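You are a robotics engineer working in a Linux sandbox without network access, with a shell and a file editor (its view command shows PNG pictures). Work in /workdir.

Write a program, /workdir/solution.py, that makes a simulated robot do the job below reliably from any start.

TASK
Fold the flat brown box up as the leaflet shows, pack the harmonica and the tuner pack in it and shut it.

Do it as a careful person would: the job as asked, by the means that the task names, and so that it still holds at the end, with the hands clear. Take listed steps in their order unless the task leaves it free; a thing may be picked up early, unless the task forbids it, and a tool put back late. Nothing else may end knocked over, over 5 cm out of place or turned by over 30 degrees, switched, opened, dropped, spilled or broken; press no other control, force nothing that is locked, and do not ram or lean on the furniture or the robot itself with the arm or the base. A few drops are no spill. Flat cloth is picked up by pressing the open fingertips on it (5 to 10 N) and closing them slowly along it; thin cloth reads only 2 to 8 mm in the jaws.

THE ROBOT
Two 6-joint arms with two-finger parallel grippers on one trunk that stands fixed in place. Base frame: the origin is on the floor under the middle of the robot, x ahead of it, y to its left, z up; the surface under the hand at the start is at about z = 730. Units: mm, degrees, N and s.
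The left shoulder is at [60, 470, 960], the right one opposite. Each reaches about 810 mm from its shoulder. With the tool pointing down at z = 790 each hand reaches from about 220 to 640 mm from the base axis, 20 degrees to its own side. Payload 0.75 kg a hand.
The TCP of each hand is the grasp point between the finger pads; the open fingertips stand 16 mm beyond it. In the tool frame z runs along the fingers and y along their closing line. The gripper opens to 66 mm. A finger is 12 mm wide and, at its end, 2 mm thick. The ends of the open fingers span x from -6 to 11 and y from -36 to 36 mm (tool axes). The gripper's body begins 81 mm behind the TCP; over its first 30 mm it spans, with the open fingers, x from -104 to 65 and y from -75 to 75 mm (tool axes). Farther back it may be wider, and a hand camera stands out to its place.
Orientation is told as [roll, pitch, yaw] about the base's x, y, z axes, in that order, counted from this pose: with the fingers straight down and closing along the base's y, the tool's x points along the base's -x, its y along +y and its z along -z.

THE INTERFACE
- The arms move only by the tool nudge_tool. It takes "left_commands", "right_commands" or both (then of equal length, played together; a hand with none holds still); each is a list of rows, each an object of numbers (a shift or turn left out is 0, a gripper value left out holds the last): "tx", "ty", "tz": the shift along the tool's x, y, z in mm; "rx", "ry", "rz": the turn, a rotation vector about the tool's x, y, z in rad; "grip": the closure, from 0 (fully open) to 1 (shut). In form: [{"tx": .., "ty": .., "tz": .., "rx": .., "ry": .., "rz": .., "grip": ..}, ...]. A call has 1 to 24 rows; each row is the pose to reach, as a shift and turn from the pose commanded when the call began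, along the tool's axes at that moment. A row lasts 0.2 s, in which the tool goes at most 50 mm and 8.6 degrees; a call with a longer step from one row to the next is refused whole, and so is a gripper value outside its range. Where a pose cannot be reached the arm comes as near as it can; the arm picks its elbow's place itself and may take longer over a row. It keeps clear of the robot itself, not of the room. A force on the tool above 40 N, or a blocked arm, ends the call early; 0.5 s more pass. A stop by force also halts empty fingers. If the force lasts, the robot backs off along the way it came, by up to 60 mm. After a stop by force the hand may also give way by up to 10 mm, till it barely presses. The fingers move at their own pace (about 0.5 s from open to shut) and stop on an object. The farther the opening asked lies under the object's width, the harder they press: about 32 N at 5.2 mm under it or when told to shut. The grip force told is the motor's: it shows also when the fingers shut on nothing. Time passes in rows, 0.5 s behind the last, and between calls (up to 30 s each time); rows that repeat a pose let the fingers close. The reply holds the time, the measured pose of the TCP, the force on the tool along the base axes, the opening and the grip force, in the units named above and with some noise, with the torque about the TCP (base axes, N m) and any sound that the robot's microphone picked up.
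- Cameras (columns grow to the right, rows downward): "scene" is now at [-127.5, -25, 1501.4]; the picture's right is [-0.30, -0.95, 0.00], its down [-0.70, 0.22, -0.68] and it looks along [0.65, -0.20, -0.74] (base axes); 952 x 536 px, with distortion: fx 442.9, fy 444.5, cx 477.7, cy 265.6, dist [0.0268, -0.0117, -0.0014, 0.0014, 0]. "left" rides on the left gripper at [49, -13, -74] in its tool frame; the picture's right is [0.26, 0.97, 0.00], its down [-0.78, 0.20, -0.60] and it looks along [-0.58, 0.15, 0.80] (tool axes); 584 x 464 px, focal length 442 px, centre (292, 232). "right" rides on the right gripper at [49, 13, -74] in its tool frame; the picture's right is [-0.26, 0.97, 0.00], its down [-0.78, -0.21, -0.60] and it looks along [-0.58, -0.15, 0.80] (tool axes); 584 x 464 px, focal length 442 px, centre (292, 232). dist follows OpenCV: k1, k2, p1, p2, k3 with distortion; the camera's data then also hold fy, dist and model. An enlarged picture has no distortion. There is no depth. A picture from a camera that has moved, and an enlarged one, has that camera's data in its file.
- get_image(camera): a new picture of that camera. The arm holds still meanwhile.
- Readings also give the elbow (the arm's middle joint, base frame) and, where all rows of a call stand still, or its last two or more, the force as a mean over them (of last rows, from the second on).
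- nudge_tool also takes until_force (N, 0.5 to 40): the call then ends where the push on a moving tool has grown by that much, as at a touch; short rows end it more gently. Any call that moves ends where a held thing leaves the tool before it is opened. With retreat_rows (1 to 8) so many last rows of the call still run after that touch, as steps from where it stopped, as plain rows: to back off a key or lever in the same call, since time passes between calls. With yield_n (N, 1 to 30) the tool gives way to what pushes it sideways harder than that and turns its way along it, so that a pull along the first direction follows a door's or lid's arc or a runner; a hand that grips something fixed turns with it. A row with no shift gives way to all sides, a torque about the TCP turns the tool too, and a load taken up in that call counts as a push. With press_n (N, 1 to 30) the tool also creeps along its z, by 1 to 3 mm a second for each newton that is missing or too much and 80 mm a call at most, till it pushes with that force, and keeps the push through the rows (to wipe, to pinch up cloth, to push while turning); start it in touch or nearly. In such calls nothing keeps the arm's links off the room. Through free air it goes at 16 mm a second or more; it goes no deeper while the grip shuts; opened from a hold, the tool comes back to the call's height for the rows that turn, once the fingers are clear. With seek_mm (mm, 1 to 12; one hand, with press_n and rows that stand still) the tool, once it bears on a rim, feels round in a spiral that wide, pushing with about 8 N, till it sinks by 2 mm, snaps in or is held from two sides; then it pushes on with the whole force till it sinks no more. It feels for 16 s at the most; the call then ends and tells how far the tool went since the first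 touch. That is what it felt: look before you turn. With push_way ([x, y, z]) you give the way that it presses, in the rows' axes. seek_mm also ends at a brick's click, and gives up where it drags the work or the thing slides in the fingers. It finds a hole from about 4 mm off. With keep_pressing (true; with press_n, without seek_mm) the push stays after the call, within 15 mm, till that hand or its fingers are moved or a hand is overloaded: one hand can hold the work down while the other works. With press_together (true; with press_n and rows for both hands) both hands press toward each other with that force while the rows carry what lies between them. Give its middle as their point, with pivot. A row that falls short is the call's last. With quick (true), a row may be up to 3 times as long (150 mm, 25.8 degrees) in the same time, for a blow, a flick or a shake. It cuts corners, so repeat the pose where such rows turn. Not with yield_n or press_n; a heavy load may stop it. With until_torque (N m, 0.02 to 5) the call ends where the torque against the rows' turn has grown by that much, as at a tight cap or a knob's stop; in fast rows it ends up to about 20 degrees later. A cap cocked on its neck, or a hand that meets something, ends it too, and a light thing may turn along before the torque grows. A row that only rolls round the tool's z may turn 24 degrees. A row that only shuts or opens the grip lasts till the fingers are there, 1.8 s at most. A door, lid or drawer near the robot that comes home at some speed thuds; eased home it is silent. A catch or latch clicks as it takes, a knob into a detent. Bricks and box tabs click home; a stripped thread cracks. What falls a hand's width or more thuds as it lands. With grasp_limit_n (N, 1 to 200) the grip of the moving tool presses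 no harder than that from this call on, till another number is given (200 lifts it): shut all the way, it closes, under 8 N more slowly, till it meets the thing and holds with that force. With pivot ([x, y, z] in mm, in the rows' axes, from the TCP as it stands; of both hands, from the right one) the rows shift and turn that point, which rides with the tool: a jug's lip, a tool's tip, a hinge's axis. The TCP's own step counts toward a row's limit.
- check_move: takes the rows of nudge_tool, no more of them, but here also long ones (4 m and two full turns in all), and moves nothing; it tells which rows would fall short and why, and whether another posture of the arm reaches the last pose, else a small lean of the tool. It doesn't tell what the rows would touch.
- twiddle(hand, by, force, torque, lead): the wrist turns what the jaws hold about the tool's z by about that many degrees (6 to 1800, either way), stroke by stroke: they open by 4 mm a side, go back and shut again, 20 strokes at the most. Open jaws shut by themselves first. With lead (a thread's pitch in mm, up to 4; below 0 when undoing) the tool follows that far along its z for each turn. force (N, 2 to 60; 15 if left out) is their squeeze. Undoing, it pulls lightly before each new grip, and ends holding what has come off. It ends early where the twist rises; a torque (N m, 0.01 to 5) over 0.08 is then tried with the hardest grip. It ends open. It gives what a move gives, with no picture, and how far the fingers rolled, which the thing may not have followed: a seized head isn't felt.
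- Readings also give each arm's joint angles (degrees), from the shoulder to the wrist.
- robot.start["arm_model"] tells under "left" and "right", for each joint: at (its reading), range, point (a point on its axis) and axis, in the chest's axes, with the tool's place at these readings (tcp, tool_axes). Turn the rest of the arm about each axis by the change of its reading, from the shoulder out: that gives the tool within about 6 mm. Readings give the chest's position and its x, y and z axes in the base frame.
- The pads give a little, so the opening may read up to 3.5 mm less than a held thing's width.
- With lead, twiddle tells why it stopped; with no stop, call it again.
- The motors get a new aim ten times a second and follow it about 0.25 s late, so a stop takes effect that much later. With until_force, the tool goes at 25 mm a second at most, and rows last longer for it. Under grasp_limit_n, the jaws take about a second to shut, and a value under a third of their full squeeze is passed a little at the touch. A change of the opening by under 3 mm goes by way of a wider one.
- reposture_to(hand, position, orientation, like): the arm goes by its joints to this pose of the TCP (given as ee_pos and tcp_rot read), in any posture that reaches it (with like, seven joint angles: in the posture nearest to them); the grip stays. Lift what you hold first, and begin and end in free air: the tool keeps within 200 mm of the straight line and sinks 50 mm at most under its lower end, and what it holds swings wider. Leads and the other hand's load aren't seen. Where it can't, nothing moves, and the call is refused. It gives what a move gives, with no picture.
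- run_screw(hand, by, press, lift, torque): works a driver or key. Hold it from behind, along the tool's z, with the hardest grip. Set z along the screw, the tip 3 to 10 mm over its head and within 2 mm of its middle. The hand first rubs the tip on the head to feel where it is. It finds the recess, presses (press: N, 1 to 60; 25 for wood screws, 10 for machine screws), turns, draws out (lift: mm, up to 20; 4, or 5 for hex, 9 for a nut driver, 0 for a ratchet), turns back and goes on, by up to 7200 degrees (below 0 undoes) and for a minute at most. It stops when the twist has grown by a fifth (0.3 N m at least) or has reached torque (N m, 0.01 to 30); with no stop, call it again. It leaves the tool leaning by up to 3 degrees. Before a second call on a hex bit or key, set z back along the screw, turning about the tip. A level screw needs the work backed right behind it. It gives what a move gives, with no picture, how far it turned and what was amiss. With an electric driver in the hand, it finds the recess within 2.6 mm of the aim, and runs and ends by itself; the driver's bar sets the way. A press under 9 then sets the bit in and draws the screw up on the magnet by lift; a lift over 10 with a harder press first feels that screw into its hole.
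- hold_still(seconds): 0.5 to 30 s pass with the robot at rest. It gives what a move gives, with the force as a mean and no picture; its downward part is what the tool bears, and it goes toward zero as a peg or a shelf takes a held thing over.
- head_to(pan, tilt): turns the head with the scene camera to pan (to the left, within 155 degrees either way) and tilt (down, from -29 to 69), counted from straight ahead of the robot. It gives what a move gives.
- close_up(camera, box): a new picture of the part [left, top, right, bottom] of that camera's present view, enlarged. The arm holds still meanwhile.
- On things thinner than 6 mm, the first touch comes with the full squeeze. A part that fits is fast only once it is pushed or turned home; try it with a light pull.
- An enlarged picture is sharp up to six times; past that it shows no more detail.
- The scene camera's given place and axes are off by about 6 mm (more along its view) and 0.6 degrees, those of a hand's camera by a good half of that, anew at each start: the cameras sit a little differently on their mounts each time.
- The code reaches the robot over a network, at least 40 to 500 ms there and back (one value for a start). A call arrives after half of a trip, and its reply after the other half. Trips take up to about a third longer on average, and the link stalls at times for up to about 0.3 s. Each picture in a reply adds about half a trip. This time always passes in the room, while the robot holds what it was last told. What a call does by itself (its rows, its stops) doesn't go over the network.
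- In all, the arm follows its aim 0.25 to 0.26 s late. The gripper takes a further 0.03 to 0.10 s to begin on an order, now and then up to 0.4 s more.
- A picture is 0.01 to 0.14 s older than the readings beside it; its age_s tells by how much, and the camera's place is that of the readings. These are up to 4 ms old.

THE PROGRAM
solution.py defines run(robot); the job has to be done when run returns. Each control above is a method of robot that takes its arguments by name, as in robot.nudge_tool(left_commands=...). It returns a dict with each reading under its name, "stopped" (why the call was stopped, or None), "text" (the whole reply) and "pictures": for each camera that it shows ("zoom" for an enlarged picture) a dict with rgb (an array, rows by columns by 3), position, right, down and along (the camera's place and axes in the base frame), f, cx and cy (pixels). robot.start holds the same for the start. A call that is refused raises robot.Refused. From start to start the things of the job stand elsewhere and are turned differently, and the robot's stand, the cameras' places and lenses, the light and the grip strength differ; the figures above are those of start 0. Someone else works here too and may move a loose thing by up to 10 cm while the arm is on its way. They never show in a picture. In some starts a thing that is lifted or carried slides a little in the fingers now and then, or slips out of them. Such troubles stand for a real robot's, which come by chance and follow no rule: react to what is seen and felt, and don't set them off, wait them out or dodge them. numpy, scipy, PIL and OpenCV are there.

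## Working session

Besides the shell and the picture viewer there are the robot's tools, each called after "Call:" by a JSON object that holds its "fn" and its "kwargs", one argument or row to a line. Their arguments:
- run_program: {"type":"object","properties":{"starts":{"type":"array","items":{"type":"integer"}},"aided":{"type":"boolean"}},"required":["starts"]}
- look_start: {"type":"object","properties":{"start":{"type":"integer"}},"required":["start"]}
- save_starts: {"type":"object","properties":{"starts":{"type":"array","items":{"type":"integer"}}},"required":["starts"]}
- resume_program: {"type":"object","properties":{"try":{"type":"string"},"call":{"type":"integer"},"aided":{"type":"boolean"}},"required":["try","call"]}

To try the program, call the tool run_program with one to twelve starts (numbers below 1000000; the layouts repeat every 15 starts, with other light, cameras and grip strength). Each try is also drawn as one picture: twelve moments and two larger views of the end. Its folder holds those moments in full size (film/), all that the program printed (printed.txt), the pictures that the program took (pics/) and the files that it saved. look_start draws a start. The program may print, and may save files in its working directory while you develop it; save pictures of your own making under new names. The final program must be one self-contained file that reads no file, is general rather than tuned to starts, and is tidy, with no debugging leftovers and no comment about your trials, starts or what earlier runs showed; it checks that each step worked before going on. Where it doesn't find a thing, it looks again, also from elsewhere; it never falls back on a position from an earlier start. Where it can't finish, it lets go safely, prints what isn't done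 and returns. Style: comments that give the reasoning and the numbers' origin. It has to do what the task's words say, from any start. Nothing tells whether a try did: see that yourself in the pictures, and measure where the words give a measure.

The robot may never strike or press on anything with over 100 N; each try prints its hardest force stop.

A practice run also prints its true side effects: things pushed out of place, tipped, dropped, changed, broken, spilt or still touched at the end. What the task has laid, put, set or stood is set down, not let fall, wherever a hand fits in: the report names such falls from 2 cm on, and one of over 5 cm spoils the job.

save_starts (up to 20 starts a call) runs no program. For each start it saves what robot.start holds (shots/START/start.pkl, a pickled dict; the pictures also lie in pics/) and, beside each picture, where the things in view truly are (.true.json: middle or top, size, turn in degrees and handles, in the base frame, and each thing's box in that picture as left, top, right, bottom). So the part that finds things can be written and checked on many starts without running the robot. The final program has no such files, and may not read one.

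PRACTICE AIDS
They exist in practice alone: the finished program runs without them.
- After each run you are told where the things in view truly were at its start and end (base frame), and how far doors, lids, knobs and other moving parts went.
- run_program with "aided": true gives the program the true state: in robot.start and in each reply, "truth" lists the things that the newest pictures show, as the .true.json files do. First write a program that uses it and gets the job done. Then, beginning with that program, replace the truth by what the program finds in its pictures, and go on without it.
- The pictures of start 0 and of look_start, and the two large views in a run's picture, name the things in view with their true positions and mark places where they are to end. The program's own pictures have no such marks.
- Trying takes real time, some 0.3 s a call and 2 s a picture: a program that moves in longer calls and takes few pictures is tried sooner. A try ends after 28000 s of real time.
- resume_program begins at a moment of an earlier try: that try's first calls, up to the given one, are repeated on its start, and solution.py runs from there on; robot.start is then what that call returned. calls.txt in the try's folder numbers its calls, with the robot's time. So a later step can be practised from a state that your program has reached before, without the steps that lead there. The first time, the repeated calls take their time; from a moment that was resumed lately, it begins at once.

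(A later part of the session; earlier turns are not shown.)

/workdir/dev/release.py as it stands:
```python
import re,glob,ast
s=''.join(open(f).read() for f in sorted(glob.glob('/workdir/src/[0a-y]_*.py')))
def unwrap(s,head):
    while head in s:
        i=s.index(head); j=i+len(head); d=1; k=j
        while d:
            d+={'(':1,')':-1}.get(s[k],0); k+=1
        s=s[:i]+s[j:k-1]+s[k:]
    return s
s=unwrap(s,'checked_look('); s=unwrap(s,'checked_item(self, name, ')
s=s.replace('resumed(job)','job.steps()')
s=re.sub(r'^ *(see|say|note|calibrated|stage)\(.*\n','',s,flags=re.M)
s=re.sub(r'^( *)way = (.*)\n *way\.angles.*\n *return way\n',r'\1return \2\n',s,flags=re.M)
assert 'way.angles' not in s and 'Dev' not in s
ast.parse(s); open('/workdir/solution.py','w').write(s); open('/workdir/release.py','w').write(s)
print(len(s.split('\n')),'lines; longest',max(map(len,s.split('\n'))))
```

Call:
{"fn": "run_program", "kwargs": {
  "starts": [115,105,106,107,108,109,110,111,117],
  "aided": false
}}

```text
start 115: the program ran to its end; ended at 535 s after 220 calls; force stops 0; side effects: none; picture: runs/080_start115/film.png
truly, at the start (base frame, mm): flat brown box middle [421.0, 91.0, 739.0], turned -180.0 degrees; harmonica middle [455.0, 367.0, 748.0], turned 4.0 degrees; flat brown box inside top [421.0, 89.0, 741.0], turned -180.0 degrees; tuner pack middle [430.0, -360.0, 749.0], turned 117.0 degrees; flat brown box inner wall middle [421.0, 258.0, 739.0], turned to -0.0 degrees (shut 90.0, open 0.0); flat brown box wall top middle [421.0, 229.0, 739.0], turned to -0.0 degrees (shut 90.0, open 0.0); flat brown box front wall middle [421.0, 199.0, 739.0], turned to -0.0 degrees (shut 90.0, open 0.0); flat brown box right front ear middle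 [308.0, 198.0, 739.0], turned to -0.0 degrees (shut 90.0, open 0.0); flat brown box left front ear middle [534.0, 198.0, 739.0], turned to -0.0 degrees (shut 90.0, open 0.0); flat brown box right lid wing middle [319.0, -124.0, 739.0], turned to 0.0 degrees (shut 90.0, open 0.0); flat brown box right side middle [308.0, 90.0, 739.0], turned to -0.0 degrees (shut 90.0, open 0.0); flat brown box lid middle [422.0, -121.0, 739.0], turned to 0.0 degrees (shut 90.0, open 0.0); flat brown box right back ear middle [308.0, -17.0, 739.0], turned to 0.0 degrees (shut 90.0, open 0.0); flat brown box left side middle [534.0, 91.0, 739.0], turned to -0.0 degrees (shut 90.0, open 0.0); flat brown box lid flap middle [422.0, -219.0, 739.0], turned to 0.0 degrees (shut 90.0, open 0.0); flat brown box back wall middle [421.0, -18.0, 739.0], turned to -0.0 degrees (shut 90.0, open 0.0)
truly, at the end (base frame, mm): flat brown box middle [390.0, 113.0, 739.0], turned -178.0 degrees; harmonica middle [423.0, 114.0, 751.0], turned -88.0 degrees; flat brown box wall top middle [387.0, 192.0, 793.0], turned to 85.9 degrees (shut 90.0, open 0.0); flat brown box front wall middle [387.0, 195.0, 766.0], turned to 89.5 degrees (shut 90.0, open 0.0); flat brown box lid flap middle [387.0, 183.0, 769.0], turned to 86.9 degrees (shut 90.0, open 0.0); flat brown box inner wall middle [387.0, 188.0, 767.0], turned to 93.3 degrees (shut 90.0, open 0.0); flat brown box back wall middle [392.0, 31.0, 766.0], turned to 87.8 degrees (shut 90.0, open 0.0); flat brown box lid middle [390.0, 106.0, 792.0], turned to 92.9 degrees (shut 90.0, open 0.0); flat brown box right front ear middle [330.0, 190.0, 765.0], turned to 89.6 degrees (shut 90.0, open 0.0); black work board middle [421.0, 13.0, 734.0],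 turned -90.0 degrees; flat brown box right back ear middle [336.0, 33.0, 765.0], turned to 89.5 degrees (shut 90.0, open 0.0); flat brown box left lid wing middle [469.0, 112.0, 771.0], turned to 97.7 degrees (shut 90.0, open 0.0); flat brown box left side middle [475.0, 116.0, 766.0], turned to 91.2 degrees (shut 90.0, open 0.0); flat brown box right lid wing middle [308.0, 107.0, 771.0], turned to 90.8 degrees (shut 90.0, open 0.0); flat brown box right side middle [304.0, 110.0, 766.0], turned to 91.3 degrees (shut 90.0, open 0.0); box leaflet middle [762.0, 25.0, 863.0], turned -92.0 degrees
truly, parts that move: flat brown box inner wall turns from 90 (shut) to 0 (open) degrees: -0 at the start, -0.1 to 100.9 on the way, 93.3 at the end; flat brown box wall top turns from 90 (shut) to 0 (open) degrees: -0 at the start, -0 to 97.7 on the way, 85.9 at the end; flat brown box front wall turns from 90 (shut) to 0 (open) degrees: -0 at the start, -0 to 90.5 on the way, 89.5 at the end; flat brown box right front ear turns from 90 (shut) to 0 (open) degrees: -0 at the start, -56.2 to 158.6 on the way, 89.6 at the end; flat brown box left front ear turns from 90 (shut) to 0 (open) degrees: -0 at the start, -24.6 to 156.9 on the way, 89.6 at the end; flat brown box right lid wing turns from 90 (shut) to 0 (open) degrees: 0 at the start, 0 to 156.7 on the way, 90.8 at the end; flat brown box right side turns from 90 (shut) to 0 (open) degrees: -0 at the start, -0 to 154 on the way, 91.3 at the end; flat brown box lid turns from 90 (shut) to 0 (open) degrees: 0 at the start, -2.8 to 93.2 on the way, 92.9 at the end
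The box is folded, packed and shut.

start 105: the program ran to its end; ended at 565 s after 226 calls; force stops 0; side effects: none; picture: runs/080_start105/film.png
truly, at the start (base frame, mm): flat brown box middle [451.0, -34.0, 739.0], turned -180.0 degrees; harmonica middle [517.0, 221.0, 748.0], turned 159.0 degrees; flat brown box inside top [451.0, -36.0, 741.0], turned -180.0 degrees; tuner pack middle [549.0, -430.0, 749.0], turned 180.0 degrees; flat brown box right front ear middle [338.0, 73.0, 739.0], turned to -0.0 degrees (shut 90.0, open 0.0); flat brown box wall top middle [451.0, 104.0, 739.0], turned to -0.0 degrees (shut 90.0, open 0.0); flat brown box front wall middle [451.0, 74.0, 739.0], turned to -0.0 degrees (shut 90.0, open 0.0); flat brown box inner wall middle [451.0, 134.0, 739.0], turned to -0.0 degrees (shut 90.0, open 0.0); flat brown box right side middle [338.0, -34.0, 739.0], turned to -0.0 degrees (shut 90.0, open 0.0); flat brown box right lid wing middle [350.0, -249.0, 739.0], turned to 0.0 degrees (shut 90.0, open 0.0); flat brown box lid middle [452.0, -245.0, 739.0], turned to 0.0 degrees (shut 90.0, open 0.0); flat brown box right back ear middle [339.0, -142.0, 739.0], turned to 0.0 degrees (shut 90.0, open 0.0); flat brown box lid flap middle [453.0, -344.0, 739.0], turned to 0.0 degrees (shut 90.0, open 0.0); flat brown box back wall middle [452.0, -142.0, 739.0], turned to -0.0 degrees (shut 90.0, open 0.0); flat brown box left front ear middle [564.0, 74.0, 739.0], turned to -0.0 degrees (shut 90.0, open 0.0); black work board middle [452.0, -112.0, 734.0], turned -90.0 degrees
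truly, at the end (base frame, mm): flat brown box middle [389.0, -26.0, 739.0], turned -179.0 degrees; harmonica middle [423.0, -24.0, 751.0], turned 91.0 degrees; flat brown box wall top middle [389.0, 53.0, 793.0], turned to 84.5 degrees (shut 90.0, open 0.0); flat brown box front wall middle [388.0, 56.0, 766.0], turned to 89.5 degrees (shut 90.0, open 0.0); flat brown box inner wall middle [389.0, 49.0, 767.0], turned to 94.7 degrees (shut 90.0, open 0.0); flat brown box lid flap middle [389.0, 45.0, 764.0], turned to 85.1 degrees (shut 90.0, open 0.0); flat brown box back wall middle [391.0, -108.0, 766.0], turned to 87.8 degrees (shut 90.0, open 0.0); flat brown box lid middle [390.0, -33.0, 789.0], turned to 94.6 degrees (shut 90.0, open 0.0); flat brown box left side middle [475.0, -24.0, 766.0], turned to 91.2 degrees (shut 90.0, open 0.0); flat brown box left lid wing middle [469.0, -29.0, 769.0], turned to 98.0 degrees (shut 90.0, open 0.0); flat brown box right front ear middle [332.0, 52.0, 765.0], turned to 89.6 degrees (shut 90.0, open 0.0); black work board middle [452.0, -111.0, 734.0], turned -90.0 degrees; flat brown box right back ear middle [334.0, -105.0, 765.0], turned to 89.5 degrees (shut 90.0, open 0.0); flat brown box right lid wing middle [309.0, -31.0, 769.0], turned to 95.3 degrees (shut 90.0, open 0.0); flat brown box right side middle [304.0, -27.0, 766.0], turned to 91.3 degrees (shut 90.0, open 0.0); box leaflet middle [776.0, -129.0, 863.0], turned -88.0 degrees
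truly, parts that move: flat brown box right front ear turns from 90 (shut) to 0 (open) degrees: -0 at the start, -45.7 to 158.2 on the way, 89.6 at the end; flat brown box wall top turns from 90 (shut) to 0 (open) degrees: -0 at the start, -0 to 97.9 on the way, 84.5 at the end; flat brown box front wall turns from 90 (shut) to 0 (open) degrees: -0 at the start, -0.1 to 90.5 on the way, 89.5 at the end; flat brown box inner wall turns from 90 (shut) to 0 (open) degrees: -0 at the start, -0 to 100.4 on the way, 94.7 at the end; flat brown box right side turns from 90 (shut) to 0 (open) degrees: -0 at the start, -0 to 151.1 on the way, 91.3 at the end; flat brown box right lid wing turns from 90 (shut) to 0 (open) degrees: 0 at the start, 0 to 164.7 on the way, 95.3 at the end; flat brown box lid turns from 90 (shut) to 0 (open) degrees: 0 at the start, -2.3 to 94.7 on the way, 94.6 at the end; flat brown box right back ear turns from 90 (shut) to 0 (open) degrees: 0 at the start, -45.7 to 161 on the way, 89.5 at the end
Trouble: the fingers missed the harmonica
The box is folded, packed and shut.

start 106: the program ran to its end; ended at 474 s after 223 calls; force stops 0; side effects: none; picture: runs/080_start106/film.png
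truly, at the start (base frame, mm): flat brown box middle [475.0, -1.0, 739.0], turned 179.0 degrees; harmonica middle [468.0, 290.0, 748.0], turned -136.0 degrees; flat brown box inside top [475.0, -3.0, 741.0], turned 179.0 degrees; tuner pack middle [394.0, -478.0, 749.0], turned 5.0 degrees; flat brown box right front ear middle [364.0, 108.0, 739.0], turned to -0.0 degrees (shut 90.0, open 0.0); flat brown box right side middle [362.0, 1.0, 739.0], turned to -0.0 degrees (shut 90.0, open 0.0); flat brown box front wall middle [477.0, 107.0, 739.0], turned to -0.0 degrees (shut 90.0, open 0.0); flat brown box wall top middle [477.0, 137.0, 739.0], turned to -0.0 degrees (shut 90.0, open 0.0); flat brown box inner wall middle [478.0, 167.0, 739.0], turned to -0.0 degrees (shut 90.0, open 0.0); flat brown box right back ear middle [360.0, -107.0, 739.0], turned to 0.0 degrees (shut 90.0, open 0.0); flat brown box right lid wing middle [369.0, -214.0, 739.0], turned to 0.0 degrees (shut 90.0, open 0.0); flat brown box back wall middle [473.0, -109.0, 739.0], turned to -0.0 degrees (shut 90.0, open 0.0); flat brown box lid middle [472.0, -212.0, 739.0], turned to 0.0 degrees (shut 90.0, open 0.0); black work board middle [474.0, -79.0, 734.0], turned -91.0 degrees; flat brown box left front ear middle [590.0, 105.0, 739.0], turned to -0.0 degrees (shut 90.0, open 0.0); flat brown box lid flap middle [470.0, -311.0, 739.0], turned to 0.0 degrees (shut 90.0, open 0.0)
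truly, at the end (base frame, mm): flat brown box middle [403.0, 12.0, 739.0], turned -179.0 degrees; harmonica middle [437.0, 11.0, 751.0], turned 92.0 degrees; flat brown box wall top middle [402.0, 90.0, 793.0], turned to 81.0 degrees (shut 90.0, open 0.0); flat brown box left front ear middle [459.0, 91.0, 766.0], turned to 89.6 degrees (shut 90.0, open 0.0); flat brown box front wall middle [402.0, 93.0, 766.0], turned to 89.5 degrees (shut 90.0, open 0.0); flat brown box inner wall middle [402.0, 86.0, 767.0], turned to 98.1 degrees (shut 90.0, open 0.0); flat brown box lid flap middle [402.0, 82.0, 764.0], turned to 85.6 degrees (shut 90.0, open 0.0); flat brown box back wall middle [405.0, -71.0, 766.0], turned to 88.2 degrees (shut 90.0, open 0.0); flat brown box left side middle [490.0, 13.0, 766.0], turned to 89.6 degrees (shut 90.0, open 0.0); flat brown box left lid wing middle [483.0, 9.0, 769.0], turned to 97.1 degrees (shut 90.0, open 0.0); flat brown box lid middle [404.0, 5.0, 789.0], turned to 94.3 degrees (shut 90.0, open 0.0); black work board middle [474.0, -78.0, 734.0], turned -91.0 degrees; flat brown box right front ear middle [345.0, 89.0, 766.0], turned to 89.6 degrees (shut 90.0, open 0.0); flat brown box right back ear middle [348.0, -68.0, 766.0], turned to 89.5 degrees (shut 90.0, open 0.0); flat brown box right lid wing middle [323.0, 6.0, 769.0], turned to 93.8 degrees (shut 90.0, open 0.0); flat brown box right side middle [317.0, 10.0, 766.0], turned to 90.4 degrees (shut 90.0, open 0.0)
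truly, parts that move: flat brown box right front ear turns from 90 (shut) to 0 (open) degrees: -0 at the start, -32.9 to 158.8 on the way, 89.6 at the end; flat brown box right side turns from 90 (shut) to 0 (open) degrees: -0 at the start, -0 to 147.9 on the way, 90.4 at the end; flat brown box front wall turns from 90 (shut) to 0 (open) degrees: -0 at the start, -0 to 90.5 on the way, 89.5 at the end; flat brown box wall top turns from 90 (shut) to 0 (open) degrees: -0 at the start, -0 to 97.4 on the way, 81 at the end; flat brown box inner wall turns from 90 (shut) to 0 (open) degrees: -0 at the start, -0.1 to 109.5 on the way, 98.1 at the end; flat brown box right back ear turns from 90 (shut) to 0 (open) degrees: 0 at the start, -32.8 to 157.5 on the way, 89.5 at the end; flat brown box right lid wing turns from 90 (shut) to 0 (open) degrees: 0 at the start, 0 to 162.7 on the way, 93.8 at the end; flat brown box back wall turns from 90 (shut) to 0 (open) degrees: -0 at the start, -3.6 to 90.5 on the way, 88.2 at the end
The box is folded, packed and shut.

start 107: the program ran to its end; ended at 525 s after 216 calls; force stops 0; side effects: none; picture: runs/080_start107/film.png
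truly, at the start (base frame, mm): flat brown box middle [373.0, 66.0, 739.0], turned 180.0 degrees; harmonica middle [333.0, 319.0, 748.0], turned 131.0 degrees; flat brown box inside top [373.0, 64.0, 741.0], turned 180.0 degrees; tuner pack middle [411.0, -335.0, 749.0], turned -72.0 degrees; flat brown box front wall middle [373.0, 174.0, 739.0], turned to -0.0 degrees (shut 90.0, open 0.0); flat brown box right front ear middle [260.0, 173.0, 739.0], turned to -0.0 degrees (shut 90.0, open 0.0); flat brown box wall top middle [373.0, 204.0, 739.0], turned to -0.0 degrees (shut 90.0, open 0.0); flat brown box inner wall middle [374.0, 233.0, 739.0], turned to -0.0 degrees (shut 90.0, open 0.0); flat brown box right side middle [260.0, 66.0, 739.0], turned to -0.0 degrees (shut 90.0, open 0.0); flat brown box lid middle [372.0, -146.0, 739.0], turned to 0.0 degrees (shut 90.0, open 0.0); flat brown box right lid wing middle [270.0, -149.0, 739.0], turned to 0.0 degrees (shut 90.0, open 0.0); flat brown box left front ear middle [486.0, 173.0, 739.0], turned to -0.0 degrees (shut 90.0, open 0.0); flat brown box back wall middle [373.0, -43.0, 739.0], turned to -0.0 degrees (shut 90.0, open 0.0); flat brown box right back ear middle [260.0, -42.0, 739.0], turned to 0.0 degrees (shut 90.0, open 0.0); black work board middle [373.0, -12.0, 734.0], turned -90.0 degrees; flat brown box left side middle [486.0, 65.0, 739.0], turned to -0.0 degrees (shut 90.0, open 0.0)
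truly, at the end (base frame, mm): flat brown box middle [390.0, 84.0, 739.0], turned -179.0 degrees; harmonica middle [423.0, 88.0, 751.0], turned 90.0 degrees; flat brown box wall top middle [389.0, 162.0, 793.0], turned to 83.7 degrees (shut 90.0, open 0.0); flat brown box front wall middle [389.0, 166.0, 766.0], turned to 89.5 degrees (shut 90.0, open 0.0); flat brown box inner wall middle [389.0, 159.0, 767.0], turned to 95.5 degrees (shut 90.0, open 0.0); flat brown box lid flap middle [389.0, 154.0, 764.0], turned to 85.1 degrees (shut 90.0, open 0.0); flat brown box right front ear middle [333.0, 162.0, 765.0], turned to 89.6 degrees (shut 90.0, open 0.0); flat brown box back wall middle [391.0, 1.0, 766.0], turned to 87.8 degrees (shut 90.0, open 0.0); flat brown box lid middle [390.0, 77.0, 789.0], turned to 94.7 degrees (shut 90.0, open 0.0); flat brown box right back ear middle [334.0, 5.0, 765.0], turned to 89.5 degrees (shut 90.0, open 0.0); black work board middle [373.0, -12.0, 734.0], turned -90.0 degrees; flat brown box left lid wing middle [470.0, 80.0, 769.0], turned to 97.0 degrees (shut 90.0, open 0.0); flat brown box left side middle [476.0, 85.0, 766.0], turned to 91.2 degrees (shut 90.0, open 0.0); flat brown box right lid wing middle [310.0, 79.0, 769.0], turned to 94.9 degrees (shut 90.0, open 0.0); flat brown box right side middle [304.0, 83.0, 766.0], turned to 91.2 degrees (shut 90.0, open 0.0); box leaflet middle [705.0, -27.0, 863.0], turned -90.0 degrees
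truly, parts that move: flat brown box front wall turns from 90 (shut) to 0 (open) degrees: -0 at the start, -0 to 90.5 on the way, 89.5 at the end; flat brown box right front ear turns from 90 (shut) to 0 (open) degrees: -0 at the start, -27.9 to 167.4 on the way, 89.6 at the end; flat brown box wall top turns from 90 (shut) to 0 (open) degrees: -0 at the start, -0 to 97.5 on the way, 83.7 at the end; flat brown box inner wall turns from 90 (shut) to 0 (open) degrees: -0 at the start, -0 to 100.1 on the way, 95.5 at the end; flat brown box right side turns from 90 (shut) to 0 (open) degrees: -0 at the start, -0.1 to 146.5 on the way, 91.2 at the end; flat brown box lid turns from 90 (shut) to 0 (open) degrees: 0 at the start, -4.2 to 94.7 on the way, 94.7 at the end; flat brown box right lid wing turns from 90 (shut) to 0 (open) degrees: 0 at the start, 0 to 164.3 on the way, 94.9 at the end; flat brown box left front ear turns from 90 (shut) to 0 (open) degrees: -0 at the start, -22.6 to 156 on the way, 89.6 at the end
The box is folded, packed and shut.

start 108: the program ran to its end; ended at 524 s after 217 calls; force stops 0; side effects: none; picture: runs/080_start108/film.png
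truly, at the start (base frame, mm): flat brown box middle [456.0, 15.0, 739.0], turned -179.0 degrees; harmonica middle [407.0, 301.0, 748.0], turned 162.0 degrees; flat brown box inside top [456.0, 13.0, 741.0], turned -179.0 degrees; tuner pack middle [517.0, -376.0, 749.0], turned -168.0 degrees; flat brown box right back ear middle [345.0, -94.0, 739.0], turned to 0.0 degrees (shut 90.0, open 0.0); flat brown box right lid wing middle [356.0, -201.0, 739.0], turned to 0.0 degrees (shut 90.0, open 0.0); flat brown box right front ear middle [342.0, 121.0, 739.0], turned to -0.0 degrees (shut 90.0, open 0.0); flat brown box right side middle [343.0, 13.0, 739.0], turned to -0.0 degrees (shut 90.0, open 0.0); flat brown box back wall middle [458.0, -94.0, 739.0], turned to -0.0 degrees (shut 90.0, open 0.0); black work board middle [457.0, -63.0, 734.0], turned -89.0 degrees; flat brown box lid middle [459.0, -197.0, 739.0], turned to 0.0 degrees (shut 90.0, open 0.0); flat brown box front wall middle [455.0, 123.0, 739.0], turned to -0.0 degrees (shut 90.0, open 0.0); flat brown box wall top middle [454.0, 153.0, 739.0], turned to -0.0 degrees (shut 90.0, open 0.0); flat brown box inner wall middle [454.0, 182.0, 739.0], turned to -0.0 degrees (shut 90.0, open 0.0); flat brown box lid flap middle [460.0, -295.0, 739.0], turned to 0.0 degrees (shut 90.0, open 0.0); flat brown box left back ear middle [571.0, -92.0, 739.0], turned to 0.0 degrees (shut 90.0, open 0.0)
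truly, at the end (base frame, mm): flat brown box middle [387.0, 17.0, 739.0], turned -178.0 degrees; harmonica middle [421.0, 20.0, 751.0], turned 92.0 degrees; flat brown box wall top middle [385.0, 95.0, 793.0], turned to 84.0 degrees (shut 90.0, open 0.0); flat brown box front wall middle [385.0, 99.0, 766.0], turned to 89.5 degrees (shut 90.0, open 0.0); flat brown box inner wall middle [385.0, 92.0, 767.0], turned to 95.2 degrees (shut 90.0, open 0.0); flat brown box lid flap middle [385.0, 87.0, 766.0], turned to 85.8 degrees (shut 90.0, open 0.0); flat brown box back wall middle [390.0, -66.0, 766.0], turned to 87.8 degrees (shut 90.0, open 0.0); flat brown box left side middle [473.0, 20.0, 766.0], turned to 91.2 degrees (shut 90.0, open 0.0); flat brown box left lid wing middle [467.0, 15.0, 770.0], turned to 97.7 degrees (shut 90.0, open 0.0); flat brown box lid middle [388.0, 10.0, 790.0], turned to 94.1 degrees (shut 90.0, open 0.0); black work board middle [457.0, -63.0, 734.0], turned -89.0 degrees; flat brown box right front ear middle [328.0, 93.0, 765.0], turned to 89.6 degrees (shut 90.0, open 0.0); flat brown box right back ear middle [333.0, -63.0, 765.0], turned to 89.5 degrees (shut 90.0, open 0.0); flat brown box right lid wing middle [306.0, 10.0, 769.0], turned to 91.9 degrees (shut 90.0, open 0.0); flat brown box right side middle [301.0, 14.0, 766.0], turned to 91.1 degrees (shut 90.0, open 0.0); box leaflet middle [776.0, -82.0, 863.0], turned -87.0 degrees
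truly, parts that move: flat brown box right back ear turns from 90 (shut) to 0 (open) degrees: 0 at the start, -24.9 to 159.6 on the way, 89.5 at the end; flat brown box right lid wing turns from 90 (shut) to 0 (open) degrees: 0 at the start, 0 to 159.5 on the way, 91.9 at the end; flat brown box right front ear turns from 90 (shut) to 0 (open) degrees: -0 at the start, -25 to 160.3 on the way, 89.6 at the end; flat brown box right side turns from 90 (shut) to 0 (open) degrees: -0 at the start, -0 to 145.2 on the way, 91.1 at the end; flat brown box back wall turns from 90 (shut) to 0 (open) degrees: -0 at the start, -4.1 to 90.5 on the way, 87.8 at the end; flat brown box lid turns from 90 (shut) to 0 (open) degrees: 0 at the start, -2.7 to 94.1 on the way, 94.1 at the end; flat brown box front wall turns from 90 (shut) to 0 (open) degrees: -0 at the start, -0 to 90.5 on the way, 89.5 at the end; flat brown box wall top turns from 90 (shut) to 0 (open) degrees: -0 at the start, -0 to 97.5 on the way, 84 at the end
The box is folded, packed and shut.

start 109: the program ran to its end; ended at 544 s after 218 calls; force stops 0; side effects: none; picture: runs/080_start109/film.png
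truly, at the start (base frame, mm): flat brown box middle [430.0, 57.0, 739.0], turned 179.0 degrees; harmonica middle [332.0, 355.0, 748.0], turned 129.0 degrees; flat brown box inside top [430.0, 55.0, 741.0], turned 179.0 degrees; tuner pack middle [339.0, -334.0, 749.0], turned 82.0 degrees; flat brown box lid middle [426.0, -154.0, 739.0], turned to 0.0 degrees (shut 90.0, open 0.0); flat brown box right lid wing middle [324.0, -156.0, 739.0], turned to 0.0 degrees (shut 90.0, open 0.0); flat brown box lid flap middle [425.0, -252.0, 739.0], turned to 0.0 degrees (shut 90.0, open 0.0); flat brown box back wall middle [428.0, -51.0, 739.0], turned to -0.0 degrees (shut 90.0, open 0.0); flat brown box right back ear middle [315.0, -48.0, 739.0], turned to 0.0 degrees (shut 90.0, open 0.0); flat brown box left lid wing middle [529.0, -159.0, 739.0], turned to 0.0 degrees (shut 90.0, open 0.0); black work board middle [428.0, -21.0, 734.0], turned -91.0 degrees; flat brown box left back ear middle [541.0, -52.0, 739.0], turned to 0.0 degrees (shut 90.0, open 0.0); flat brown box right front ear middle [319.0, 167.0, 739.0], turned to -0.0 degrees (shut 90.0, open 0.0); flat brown box inner wall middle [433.0, 225.0, 739.0], turned to -0.0 degrees (shut 90.0, open 0.0); flat brown box wall top middle [432.0, 195.0, 739.0], turned to -0.0 degrees (shut 90.0, open 0.0); flat brown box front wall middle [432.0, 165.0, 739.0], turned to -0.0 degrees (shut 90.0, open 0.0)
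truly, at the end (base frame, mm): flat brown box middle [383.0, 64.0, 739.0], turned -177.0 degrees; harmonica middle [417.0, 68.0, 751.0], turned 92.0 degrees; flat brown box wall top middle [379.0, 143.0, 793.0], turned to 82.7 degrees (shut 90.0, open 0.0); flat brown box front wall middle [379.0, 146.0, 766.0], turned to 89.5 degrees (shut 90.0, open 0.0); flat brown box inner wall middle [379.0, 139.0, 767.0], turned to 96.5 degrees (shut 90.0, open 0.0); flat brown box lid flap middle [380.0, 134.0, 764.0], turned to 85.1 degrees (shut 90.0, open 0.0); flat brown box back wall middle [387.0, -18.0, 766.0], turned to 87.8 degrees (shut 90.0, open 0.0); flat brown box lid middle [383.0, 57.0, 789.0], turned to 94.7 degrees (shut 90.0, open 0.0); flat brown box right front ear middle [323.0, 140.0, 765.0], turned to 89.6 degrees (shut 90.0, open 0.0); flat brown box left lid wing middle [462.0, 64.0, 769.0], turned to 97.8 degrees (shut 90.0, open 0.0); flat brown box left side middle [469.0, 68.0, 766.0], turned to 90.2 degrees (shut 90.0, open 0.0); black work board middle [429.0, -20.0, 734.0], turned -91.0 degrees; flat brown box right back ear middle [330.0, -17.0, 765.0], turned to 89.5 degrees (shut 90.0, open 0.0); flat brown box right lid wing middle [302.0, 56.0, 769.0], turned to 92.3 degrees (shut 90.0, open 0.0); flat brown box right side middle [297.0, 60.0, 766.0], turned to 91.2 degrees (shut 90.0, open 0.0); box leaflet middle [786.0, -29.0, 863.0], turned -88.0 degrees
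truly, parts that move: flat brown box lid turns from 90 (shut) to 0 (open) degrees: 0 at the start, -2.5 to 94.7 on the way, 94.7 at the end; flat brown box right lid wing turns from 90 (shut) to 0 (open) degrees: 0 at the start, 0 to 159.7 on the way, 92.3 at the end; flat brown box lid flap turns from 90 (shut) to 0 (open) degrees: 0 at the start, -3.3 to 126.2 on the way, 85.1 at the end; flat brown box back wall turns from 90 (shut) to 0 (open) degrees: -0 at the start, -4 to 90.5 on the way, 87.8 at the end; flat brown box right back ear turns from 90 (shut) to 0 (open) degrees: 0 at the start, -56.2 to 160 on the way, 89.5 at the end; flat brown box left lid wing turns from 90 (shut) to 0 (open) degrees: 0 at the start, 0 to 168.9 on the way, 97.8 at the end; flat brown box left back ear turns from 90 (shut) to 0 (open) degrees: 0 at the start, -26.2 to 158.8 on the way, 89.5 at the end; flat brown box right front ear turns from 90 (shut) to 0 (open) degrees: -0 at the start, -56.3 to 159 on the way, 89.6 at the end
The box is folded, packed and shut.

start 110: the program ran to its end; ended at 468 s after 220 calls; force stops 0; side effects: none; picture: runs/080_start110/film.png
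truly, at the start (base frame, mm): flat brown box middle [336.0, -36.0, 739.0], turned -179.0 degrees; harmonica middle [275.0, 256.0, 748.0], turned 76.0 degrees; flat brown box inside top [336.0, -37.0, 741.0], turned -179.0 degrees; tuner pack middle [362.0, -480.0, 749.0], turned 94.0 degrees; flat brown box lid middle [342.0, -247.0, 739.0], turned to 0.0 degrees (shut 90.0, open 0.0); flat brown box back wall middle [339.0, -144.0, 739.0], turned to -0.0 degrees (shut 90.0, open 0.0); flat brown box left lid wing middle [444.0, -248.0, 739.0], turned to 0.0 degrees (shut 90.0, open 0.0); flat brown box front wall middle [334.0, 73.0, 739.0], turned to -0.0 degrees (shut 90.0, open 0.0); flat brown box wall top middle [333.0, 103.0, 739.0], turned to -0.0 degrees (shut 90.0, open 0.0); flat brown box inner wall middle [332.0, 132.0, 739.0], turned to -0.0 degrees (shut 90.0, open 0.0); flat brown box right lid wing middle [239.0, -253.0, 739.0], turned to 0.0 degrees (shut 90.0, open 0.0); flat brown box lid flap middle [344.0, -345.0, 739.0], turned to 0.0 degrees (shut 90.0, open 0.0); black work board middle [338.0, -113.0, 734.0], turned -89.0 degrees; flat brown box left back ear middle [452.0, -140.0, 739.0], turned to 0.0 degrees (shut 90.0, open 0.0); flat brown box left front ear middle [447.0, 75.0, 739.0], turned to -0.0 degrees (shut 90.0, open 0.0); flat brown box right back ear middle [226.0, -146.0, 739.0], turned to 0.0 degrees (shut 90.0, open 0.0)
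truly, at the end (base frame, mm): flat brown box middle [388.0, -20.0, 739.0], turned -180.0 degrees; harmonica middle [422.0, -13.0, 751.0], turned 90.0 degrees; flat brown box wall top middle [387.0, 59.0, 793.0], turned to 83.3 degrees (shut 90.0, open 0.0); flat brown box front wall middle [387.0, 62.0, 766.0], turned to 89.5 degrees (shut 90.0, open 0.0); flat brown box inner wall middle [387.0, 55.0, 767.0], turned to 95.8 degrees (shut 90.0, open 0.0); flat brown box lid flap middle [387.0, 50.0, 764.0], turned to 85.2 degrees (shut 90.0, open 0.0); flat brown box right front ear middle [331.0, 58.0, 765.0], turned to 89.6 degrees (shut 90.0, open 0.0); flat brown box back wall middle [388.0, -102.0, 766.0], turned to 87.8 degrees (shut 90.0, open 0.0); flat brown box lid middle [388.0, -27.0, 789.0], turned to 94.6 degrees (shut 90.0, open 0.0); flat brown box right back ear middle [331.0, -99.0, 765.0], turned to 89.5 degrees (shut 90.0, open 0.0); flat brown box left lid wing middle [467.0, -24.0, 769.0], turned to 97.4 degrees (shut 90.0, open 0.0); flat brown box left side middle [473.0, -19.0, 766.0], turned to 91.3 degrees (shut 90.0, open 0.0); black work board middle [339.0, -113.0, 734.0], turned -89.0 degrees; flat brown box right lid wing middle [307.0, -25.0, 769.0], turned to 94.5 degrees (shut 90.0, open 0.0); flat brown box right side middle [302.0, -20.0, 766.0], turned to 91.2 degrees (shut 90.0, open 0.0); box leaflet middle [680.0, -133.0, 863.0], turned -89.0 degrees
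truly, parts that move: flat brown box lid turns from 90 (shut) to 0 (open) degrees: 0 at the start, -4.3 to 94.7 on the way, 94.6 at the end; flat brown box back wall turns from 90 (shut) to 0 (open) degrees: -0 at the start, -4.4 to 90.5 on the way, 87.8 at the end; flat brown box left lid wing turns from 90 (shut) to 0 (open) degrees: 0 at the start, 0 to 169.6 on the way, 97.4 at the end; flat brown box front wall turns from 90 (shut) to 0 (open) degrees: -0 at the start, -0 to 90.5 on the way, 89.5 at the end; flat brown box wall top turns from 90 (shut) to 0 (open) degrees: -0 at the start, -0 to 98 on the way, 83.3 at the end; flat brown box inner wall turns from 90 (shut) to 0 (open) degrees: -0 at the start, -0 to 100.2 on the way, 95.8 at the end; flat brown box right lid wing turns from 90 (shut) to 0 (open) degrees: 0 at the start, 0 to 163.8 on the way, 94.5 at the end; flat brown box lid flap turns from 90 (shut) to 0 (open) degrees: 0 at the start, -3 to 126.9 on the way, 85.2 at the end
The box is folded, packed and shut.

start 111: the program ran to its end; ended at 486 s after 223 calls; force stops 0; side effects: none; picture: runs/080_start111/film.png
truly, at the start (base frame, mm): flat brown box middle [475.0, -56.0, 739.0], turned 180.0 degrees; harmonica middle [421.0, 228.0, 748.0], turned -125.0 degrees; flat brown box inside top [475.0, -58.0, 741.0], turned 180.0 degrees; tuner pack middle [396.0, -458.0, 749.0], turned -153.0 degrees; flat brown box right front ear middle [362.0, 52.0, 739.0], turned to -0.0 degrees (shut 90.0, open 0.0); flat brown box wall top middle [476.0, 82.0, 739.0], turned to -0.0 degrees (shut 90.0, open 0.0); flat brown box inner wall middle [476.0, 111.0, 739.0], turned to -0.0 degrees (shut 90.0, open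 0.0); flat brown box front wall middle [475.0, 52.0, 739.0], turned to -0.0 degrees (shut 90.0, open 0.0); flat brown box right side middle [362.0, -56.0, 739.0], turned to -0.0 degrees (shut 90.0, open 0.0); flat brown box right lid wing middle [371.0, -270.0, 739.0], turned to 0.0 degrees (shut 90.0, open 0.0); flat brown box lid flap middle [473.0, -366.0, 739.0], turned to 0.0 degrees (shut 90.0, open 0.0); flat brown box lid middle [473.0, -268.0, 739.0], turned to 0.0 degrees (shut 90.0, open 0.0); flat brown box right back ear middle [361.0, -163.0, 739.0], turned to 0.0 degrees (shut 90.0, open 0.0); flat brown box back wall middle [474.0, -165.0, 739.0], turned to -0.0 degrees (shut 90.0, open 0.0); flat brown box left lid wing middle [576.0, -272.0, 739.0], turned to 0.0 degrees (shut 90.0, open 0.0); flat brown box left front ear middle [588.0, 50.0, 739.0], turned to -0.0 degrees (shut 90.0, open 0.0)
truly, at the end (base frame, mm): flat brown box middle [397.0, -44.0, 739.0], turned -180.0 degrees; harmonica middle [429.0, -47.0, 751.0], turned 90.0 degrees; flat brown box wall top middle [397.0, 34.0, 793.0], turned to 83.8 degrees (shut 90.0, open 0.0); flat brown box left front ear middle [453.0, 34.0, 766.0], turned to 89.6 degrees (shut 90.0, open 0.0); flat brown box front wall middle [397.0, 38.0, 766.0], turned to 89.5 degrees (shut 90.0, open 0.0); flat brown box inner wall middle [397.0, 31.0, 767.0], turned to 95.4 degrees (shut 90.0, open 0.0); flat brown box lid flap middle [397.0, 26.0, 765.0], turned to 85.7 degrees (shut 90.0, open 0.0); flat brown box back wall middle [397.0, -127.0, 766.0], turned to 87.8 degrees (shut 90.0, open 0.0); flat brown box left side middle [483.0, -44.0, 766.0], turned to 90.8 degrees (shut 90.0, open 0.0);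 flat brown box left lid wing middle [476.0, -48.0, 770.0], turned to 96.7 degrees (shut 90.0, open 0.0); black work board middle [474.0, -134.0, 734.0], turned -90.0 degrees; flat brown box lid middle [397.0, -51.0, 790.0], turned to 94.1 degrees (shut 90.0, open 0.0); flat brown box right front ear middle [340.0, 34.0, 765.0], turned to 89.6 degrees (shut 90.0, open 0.0); flat brown box right back ear middle [340.0, -123.0, 765.0], turned to 89.5 degrees (shut 90.0, open 0.0); flat brown box right lid wing middle [317.0, -49.0, 769.0], turned to 95.1 degrees (shut 90.0, open 0.0); flat brown box right side middle [311.0, -44.0, 766.0], turned to 91.1 degrees (shut 90.0, open 0.0)
truly, parts that move: flat brown box right front ear turns from 90 (shut) to 0 (open) degrees: -0 at the start, -27.9 to 159 on the way, 89.6 at the end; flat brown box wall top turns from 90 (shut) to 0 (open) degrees: -0 at the start, -0 to 97.8 on the way, 83.8 at the end; flat brown box inner wall turns from 90 (shut) to 0 (open) degrees: -0 at the start, -0 to 100.5 on the way, 95.4 at the end; flat brown box front wall turns from 90 (shut) to 0 (open) degrees: -0 at the start, -0 to 90.5 on the way, 89.5 at the end; flat brown box right side turns from 90 (shut) to 0 (open) degrees: -0 at the start, -0 to 146.6 on the way, 91.1 at the end; flat brown box right lid wing turns from 90 (shut) to 0 (open) degrees: 0 at the start, 0 to 164.6 on the way, 95.1 at the end; flat brown box lid flap turns from 90 (shut) to 0 (open) degrees: 0 at the start, -2.8 to 126.6 on the way, 85.7 at the end; flat brown box lid turns from 90 (shut) to 0 (open) degrees: 0 at the start, -2.2 to 94.1 on the way, 94.1 at the end
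The box is folded, packed and shut.

start 117: the program ran to its end; ended at 574 s after 227 calls; force stops 0; side effects: none; picture: runs/080_start117/film.png
truly, at the start (base frame, mm): flat brown box middle [395.0, 1.0, 739.0], turned 180.0 degrees; harmonica middle [347.0, 319.0, 748.0], turned 97.0 degrees; flat brown box inside top [395.0, -1.0, 741.0], turned 180.0 degrees; tuner pack middle [315.0, -486.0, 749.0], turned 62.0 degrees; flat brown box front wall middle [395.0, 109.0, 739.0], turned to -0.0 degrees (shut 90.0, open 0.0); flat brown box right front ear middle [282.0, 108.0, 739.0], turned to -0.0 degrees (shut 90.0, open 0.0); flat brown box wall top middle [395.0, 139.0, 739.0], turned to -0.0 degrees (shut 90.0, open 0.0); flat brown box right side middle [282.0, 1.0, 739.0], turned to -0.0 degrees (shut 90.0, open 0.0); flat brown box inner wall middle [395.0, 168.0, 739.0], turned to -0.0 degrees (shut 90.0, open 0.0); flat brown box right back ear middle [282.0, -107.0, 739.0], turned to 0.0 degrees (shut 90.0, open 0.0); flat brown box left front ear middle [508.0, 108.0, 739.0], turned to -0.0 degrees (shut 90.0, open 0.0); black work board middle [395.0, -77.0, 734.0], turned -90.0 degrees; flat brown box right lid wing middle [292.0, -214.0, 739.0], turned to 0.0 degrees (shut 90.0, open 0.0); flat brown box back wall middle [395.0, -108.0, 739.0], turned to -0.0 degrees (shut 90.0, open 0.0); flat brown box left side middle [508.0, 0.0, 739.0], turned to -0.0 degrees (shut 90.0, open 0.0); flat brown box lid middle [395.0, -211.0, 739.0], turned to 0.0 degrees (shut 90.0, open 0.0)
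truly, at the end (base frame, mm): flat brown box middle [382.0, 15.0, 739.0], turned -179.0 degrees; harmonica middle [416.0, 19.0, 751.0], turned 92.0 degrees; flat brown box wall top middle [381.0, 93.0, 793.0], turned to 85.1 degrees (shut 90.0, open 0.0); flat brown box front wall middle [380.0, 97.0, 766.0], turned to 89.5 degrees (shut 90.0, open 0.0); flat brown box inner wall middle [381.0, 89.0, 767.0], turned to 94.1 degrees (shut 90.0, open 0.0); flat brown box lid flap middle [381.0, 85.0, 764.0], turned to 85.2 degrees (shut 90.0, open 0.0); flat brown box right front ear middle [324.0, 92.0, 765.0], turned to 89.6 degrees (shut 90.0, open 0.0); flat brown box back wall middle [384.0, -68.0, 766.0], turned to 87.8 degrees (shut 90.0, open 0.0); flat brown box lid middle [382.0, 8.0, 789.0], turned to 94.6 degrees (shut 90.0, open 0.0); flat brown box right back ear middle [327.0, -65.0, 765.0], turned to 89.5 degrees (shut 90.0, open 0.0); flat brown box left lid wing middle [462.0, 12.0, 769.0], turned to 97.3 degrees (shut 90.0, open 0.0); flat brown box left side middle [468.0, 17.0, 766.0], turned to 91.3 degrees (shut 90.0, open 0.0); black work board middle [395.0, -76.0, 734.0], turned -90.0 degrees; flat brown box right lid wing middle [302.0, 8.0, 769.0], turned to 94.9 degrees (shut 90.0, open 0.0); flat brown box right side middle [296.0, 13.0, 766.0], turned to 91.3 degrees (shut 90.0, open 0.0); box leaflet middle [726.0, -85.0, 863.0], turned -92.0 degrees
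truly, parts that move: flat brown box front wall turns from 90 (shut) to 0 (open) degrees: -0 at the start, -0 to 90.5 on the way, 89.5 at the end; flat brown box right front ear turns from 90 (shut) to 0 (open) degrees: -0 at the start, -59.6 to 158.1 on the way, 89.6 at the end; flat brown box wall top turns from 90 (shut) to 0 (open) degrees: -0 at the start, -0 to 97.7 on the way, 85.1 at the end; flat brown box right side turns from 90 (shut) to 0 (open) degrees: -0 at the start, -0 to 155 on the way, 91.3 at the end; flat brown box inner wall turns from 90 (shut) to 0 (open) degrees: -0 at the start, -0 to 100.6 on the way, 94.1 at the end; flat brown box right back ear turns from 90 (shut) to 0 (open) degrees: 0 at the start, -59.5 to 161.1 on the way, 89.5 at the end; flat brown box left front ear turns from 90 (shut) to 0 (open) degrees: -0 at the start, -43.6 to 158.7 on the way, 89.6 at the end; flat brown box right lid wing turns from 90 (shut) to 0 (open) degrees: 0 at the start, 0 to 164 on the way, 94.9 at the end
The box is folded, packed and shut.
```

```bash
cd /workdir && cmp solution.py release.py && wc -l solution.py && ls -d tries/080* runs/080* 2>/dev/null; ls
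```

```text
1767 solution.py
runs/080_start105
runs/080_start106
runs/080_start107
runs/080_start108
runs/080_start109
runs/080_start110
runs/080_start111
runs/080_start115
runs/080_start117
dev
pics
release.py
release_073.py
runs
shots
solution.py
src
src_old
start0
```

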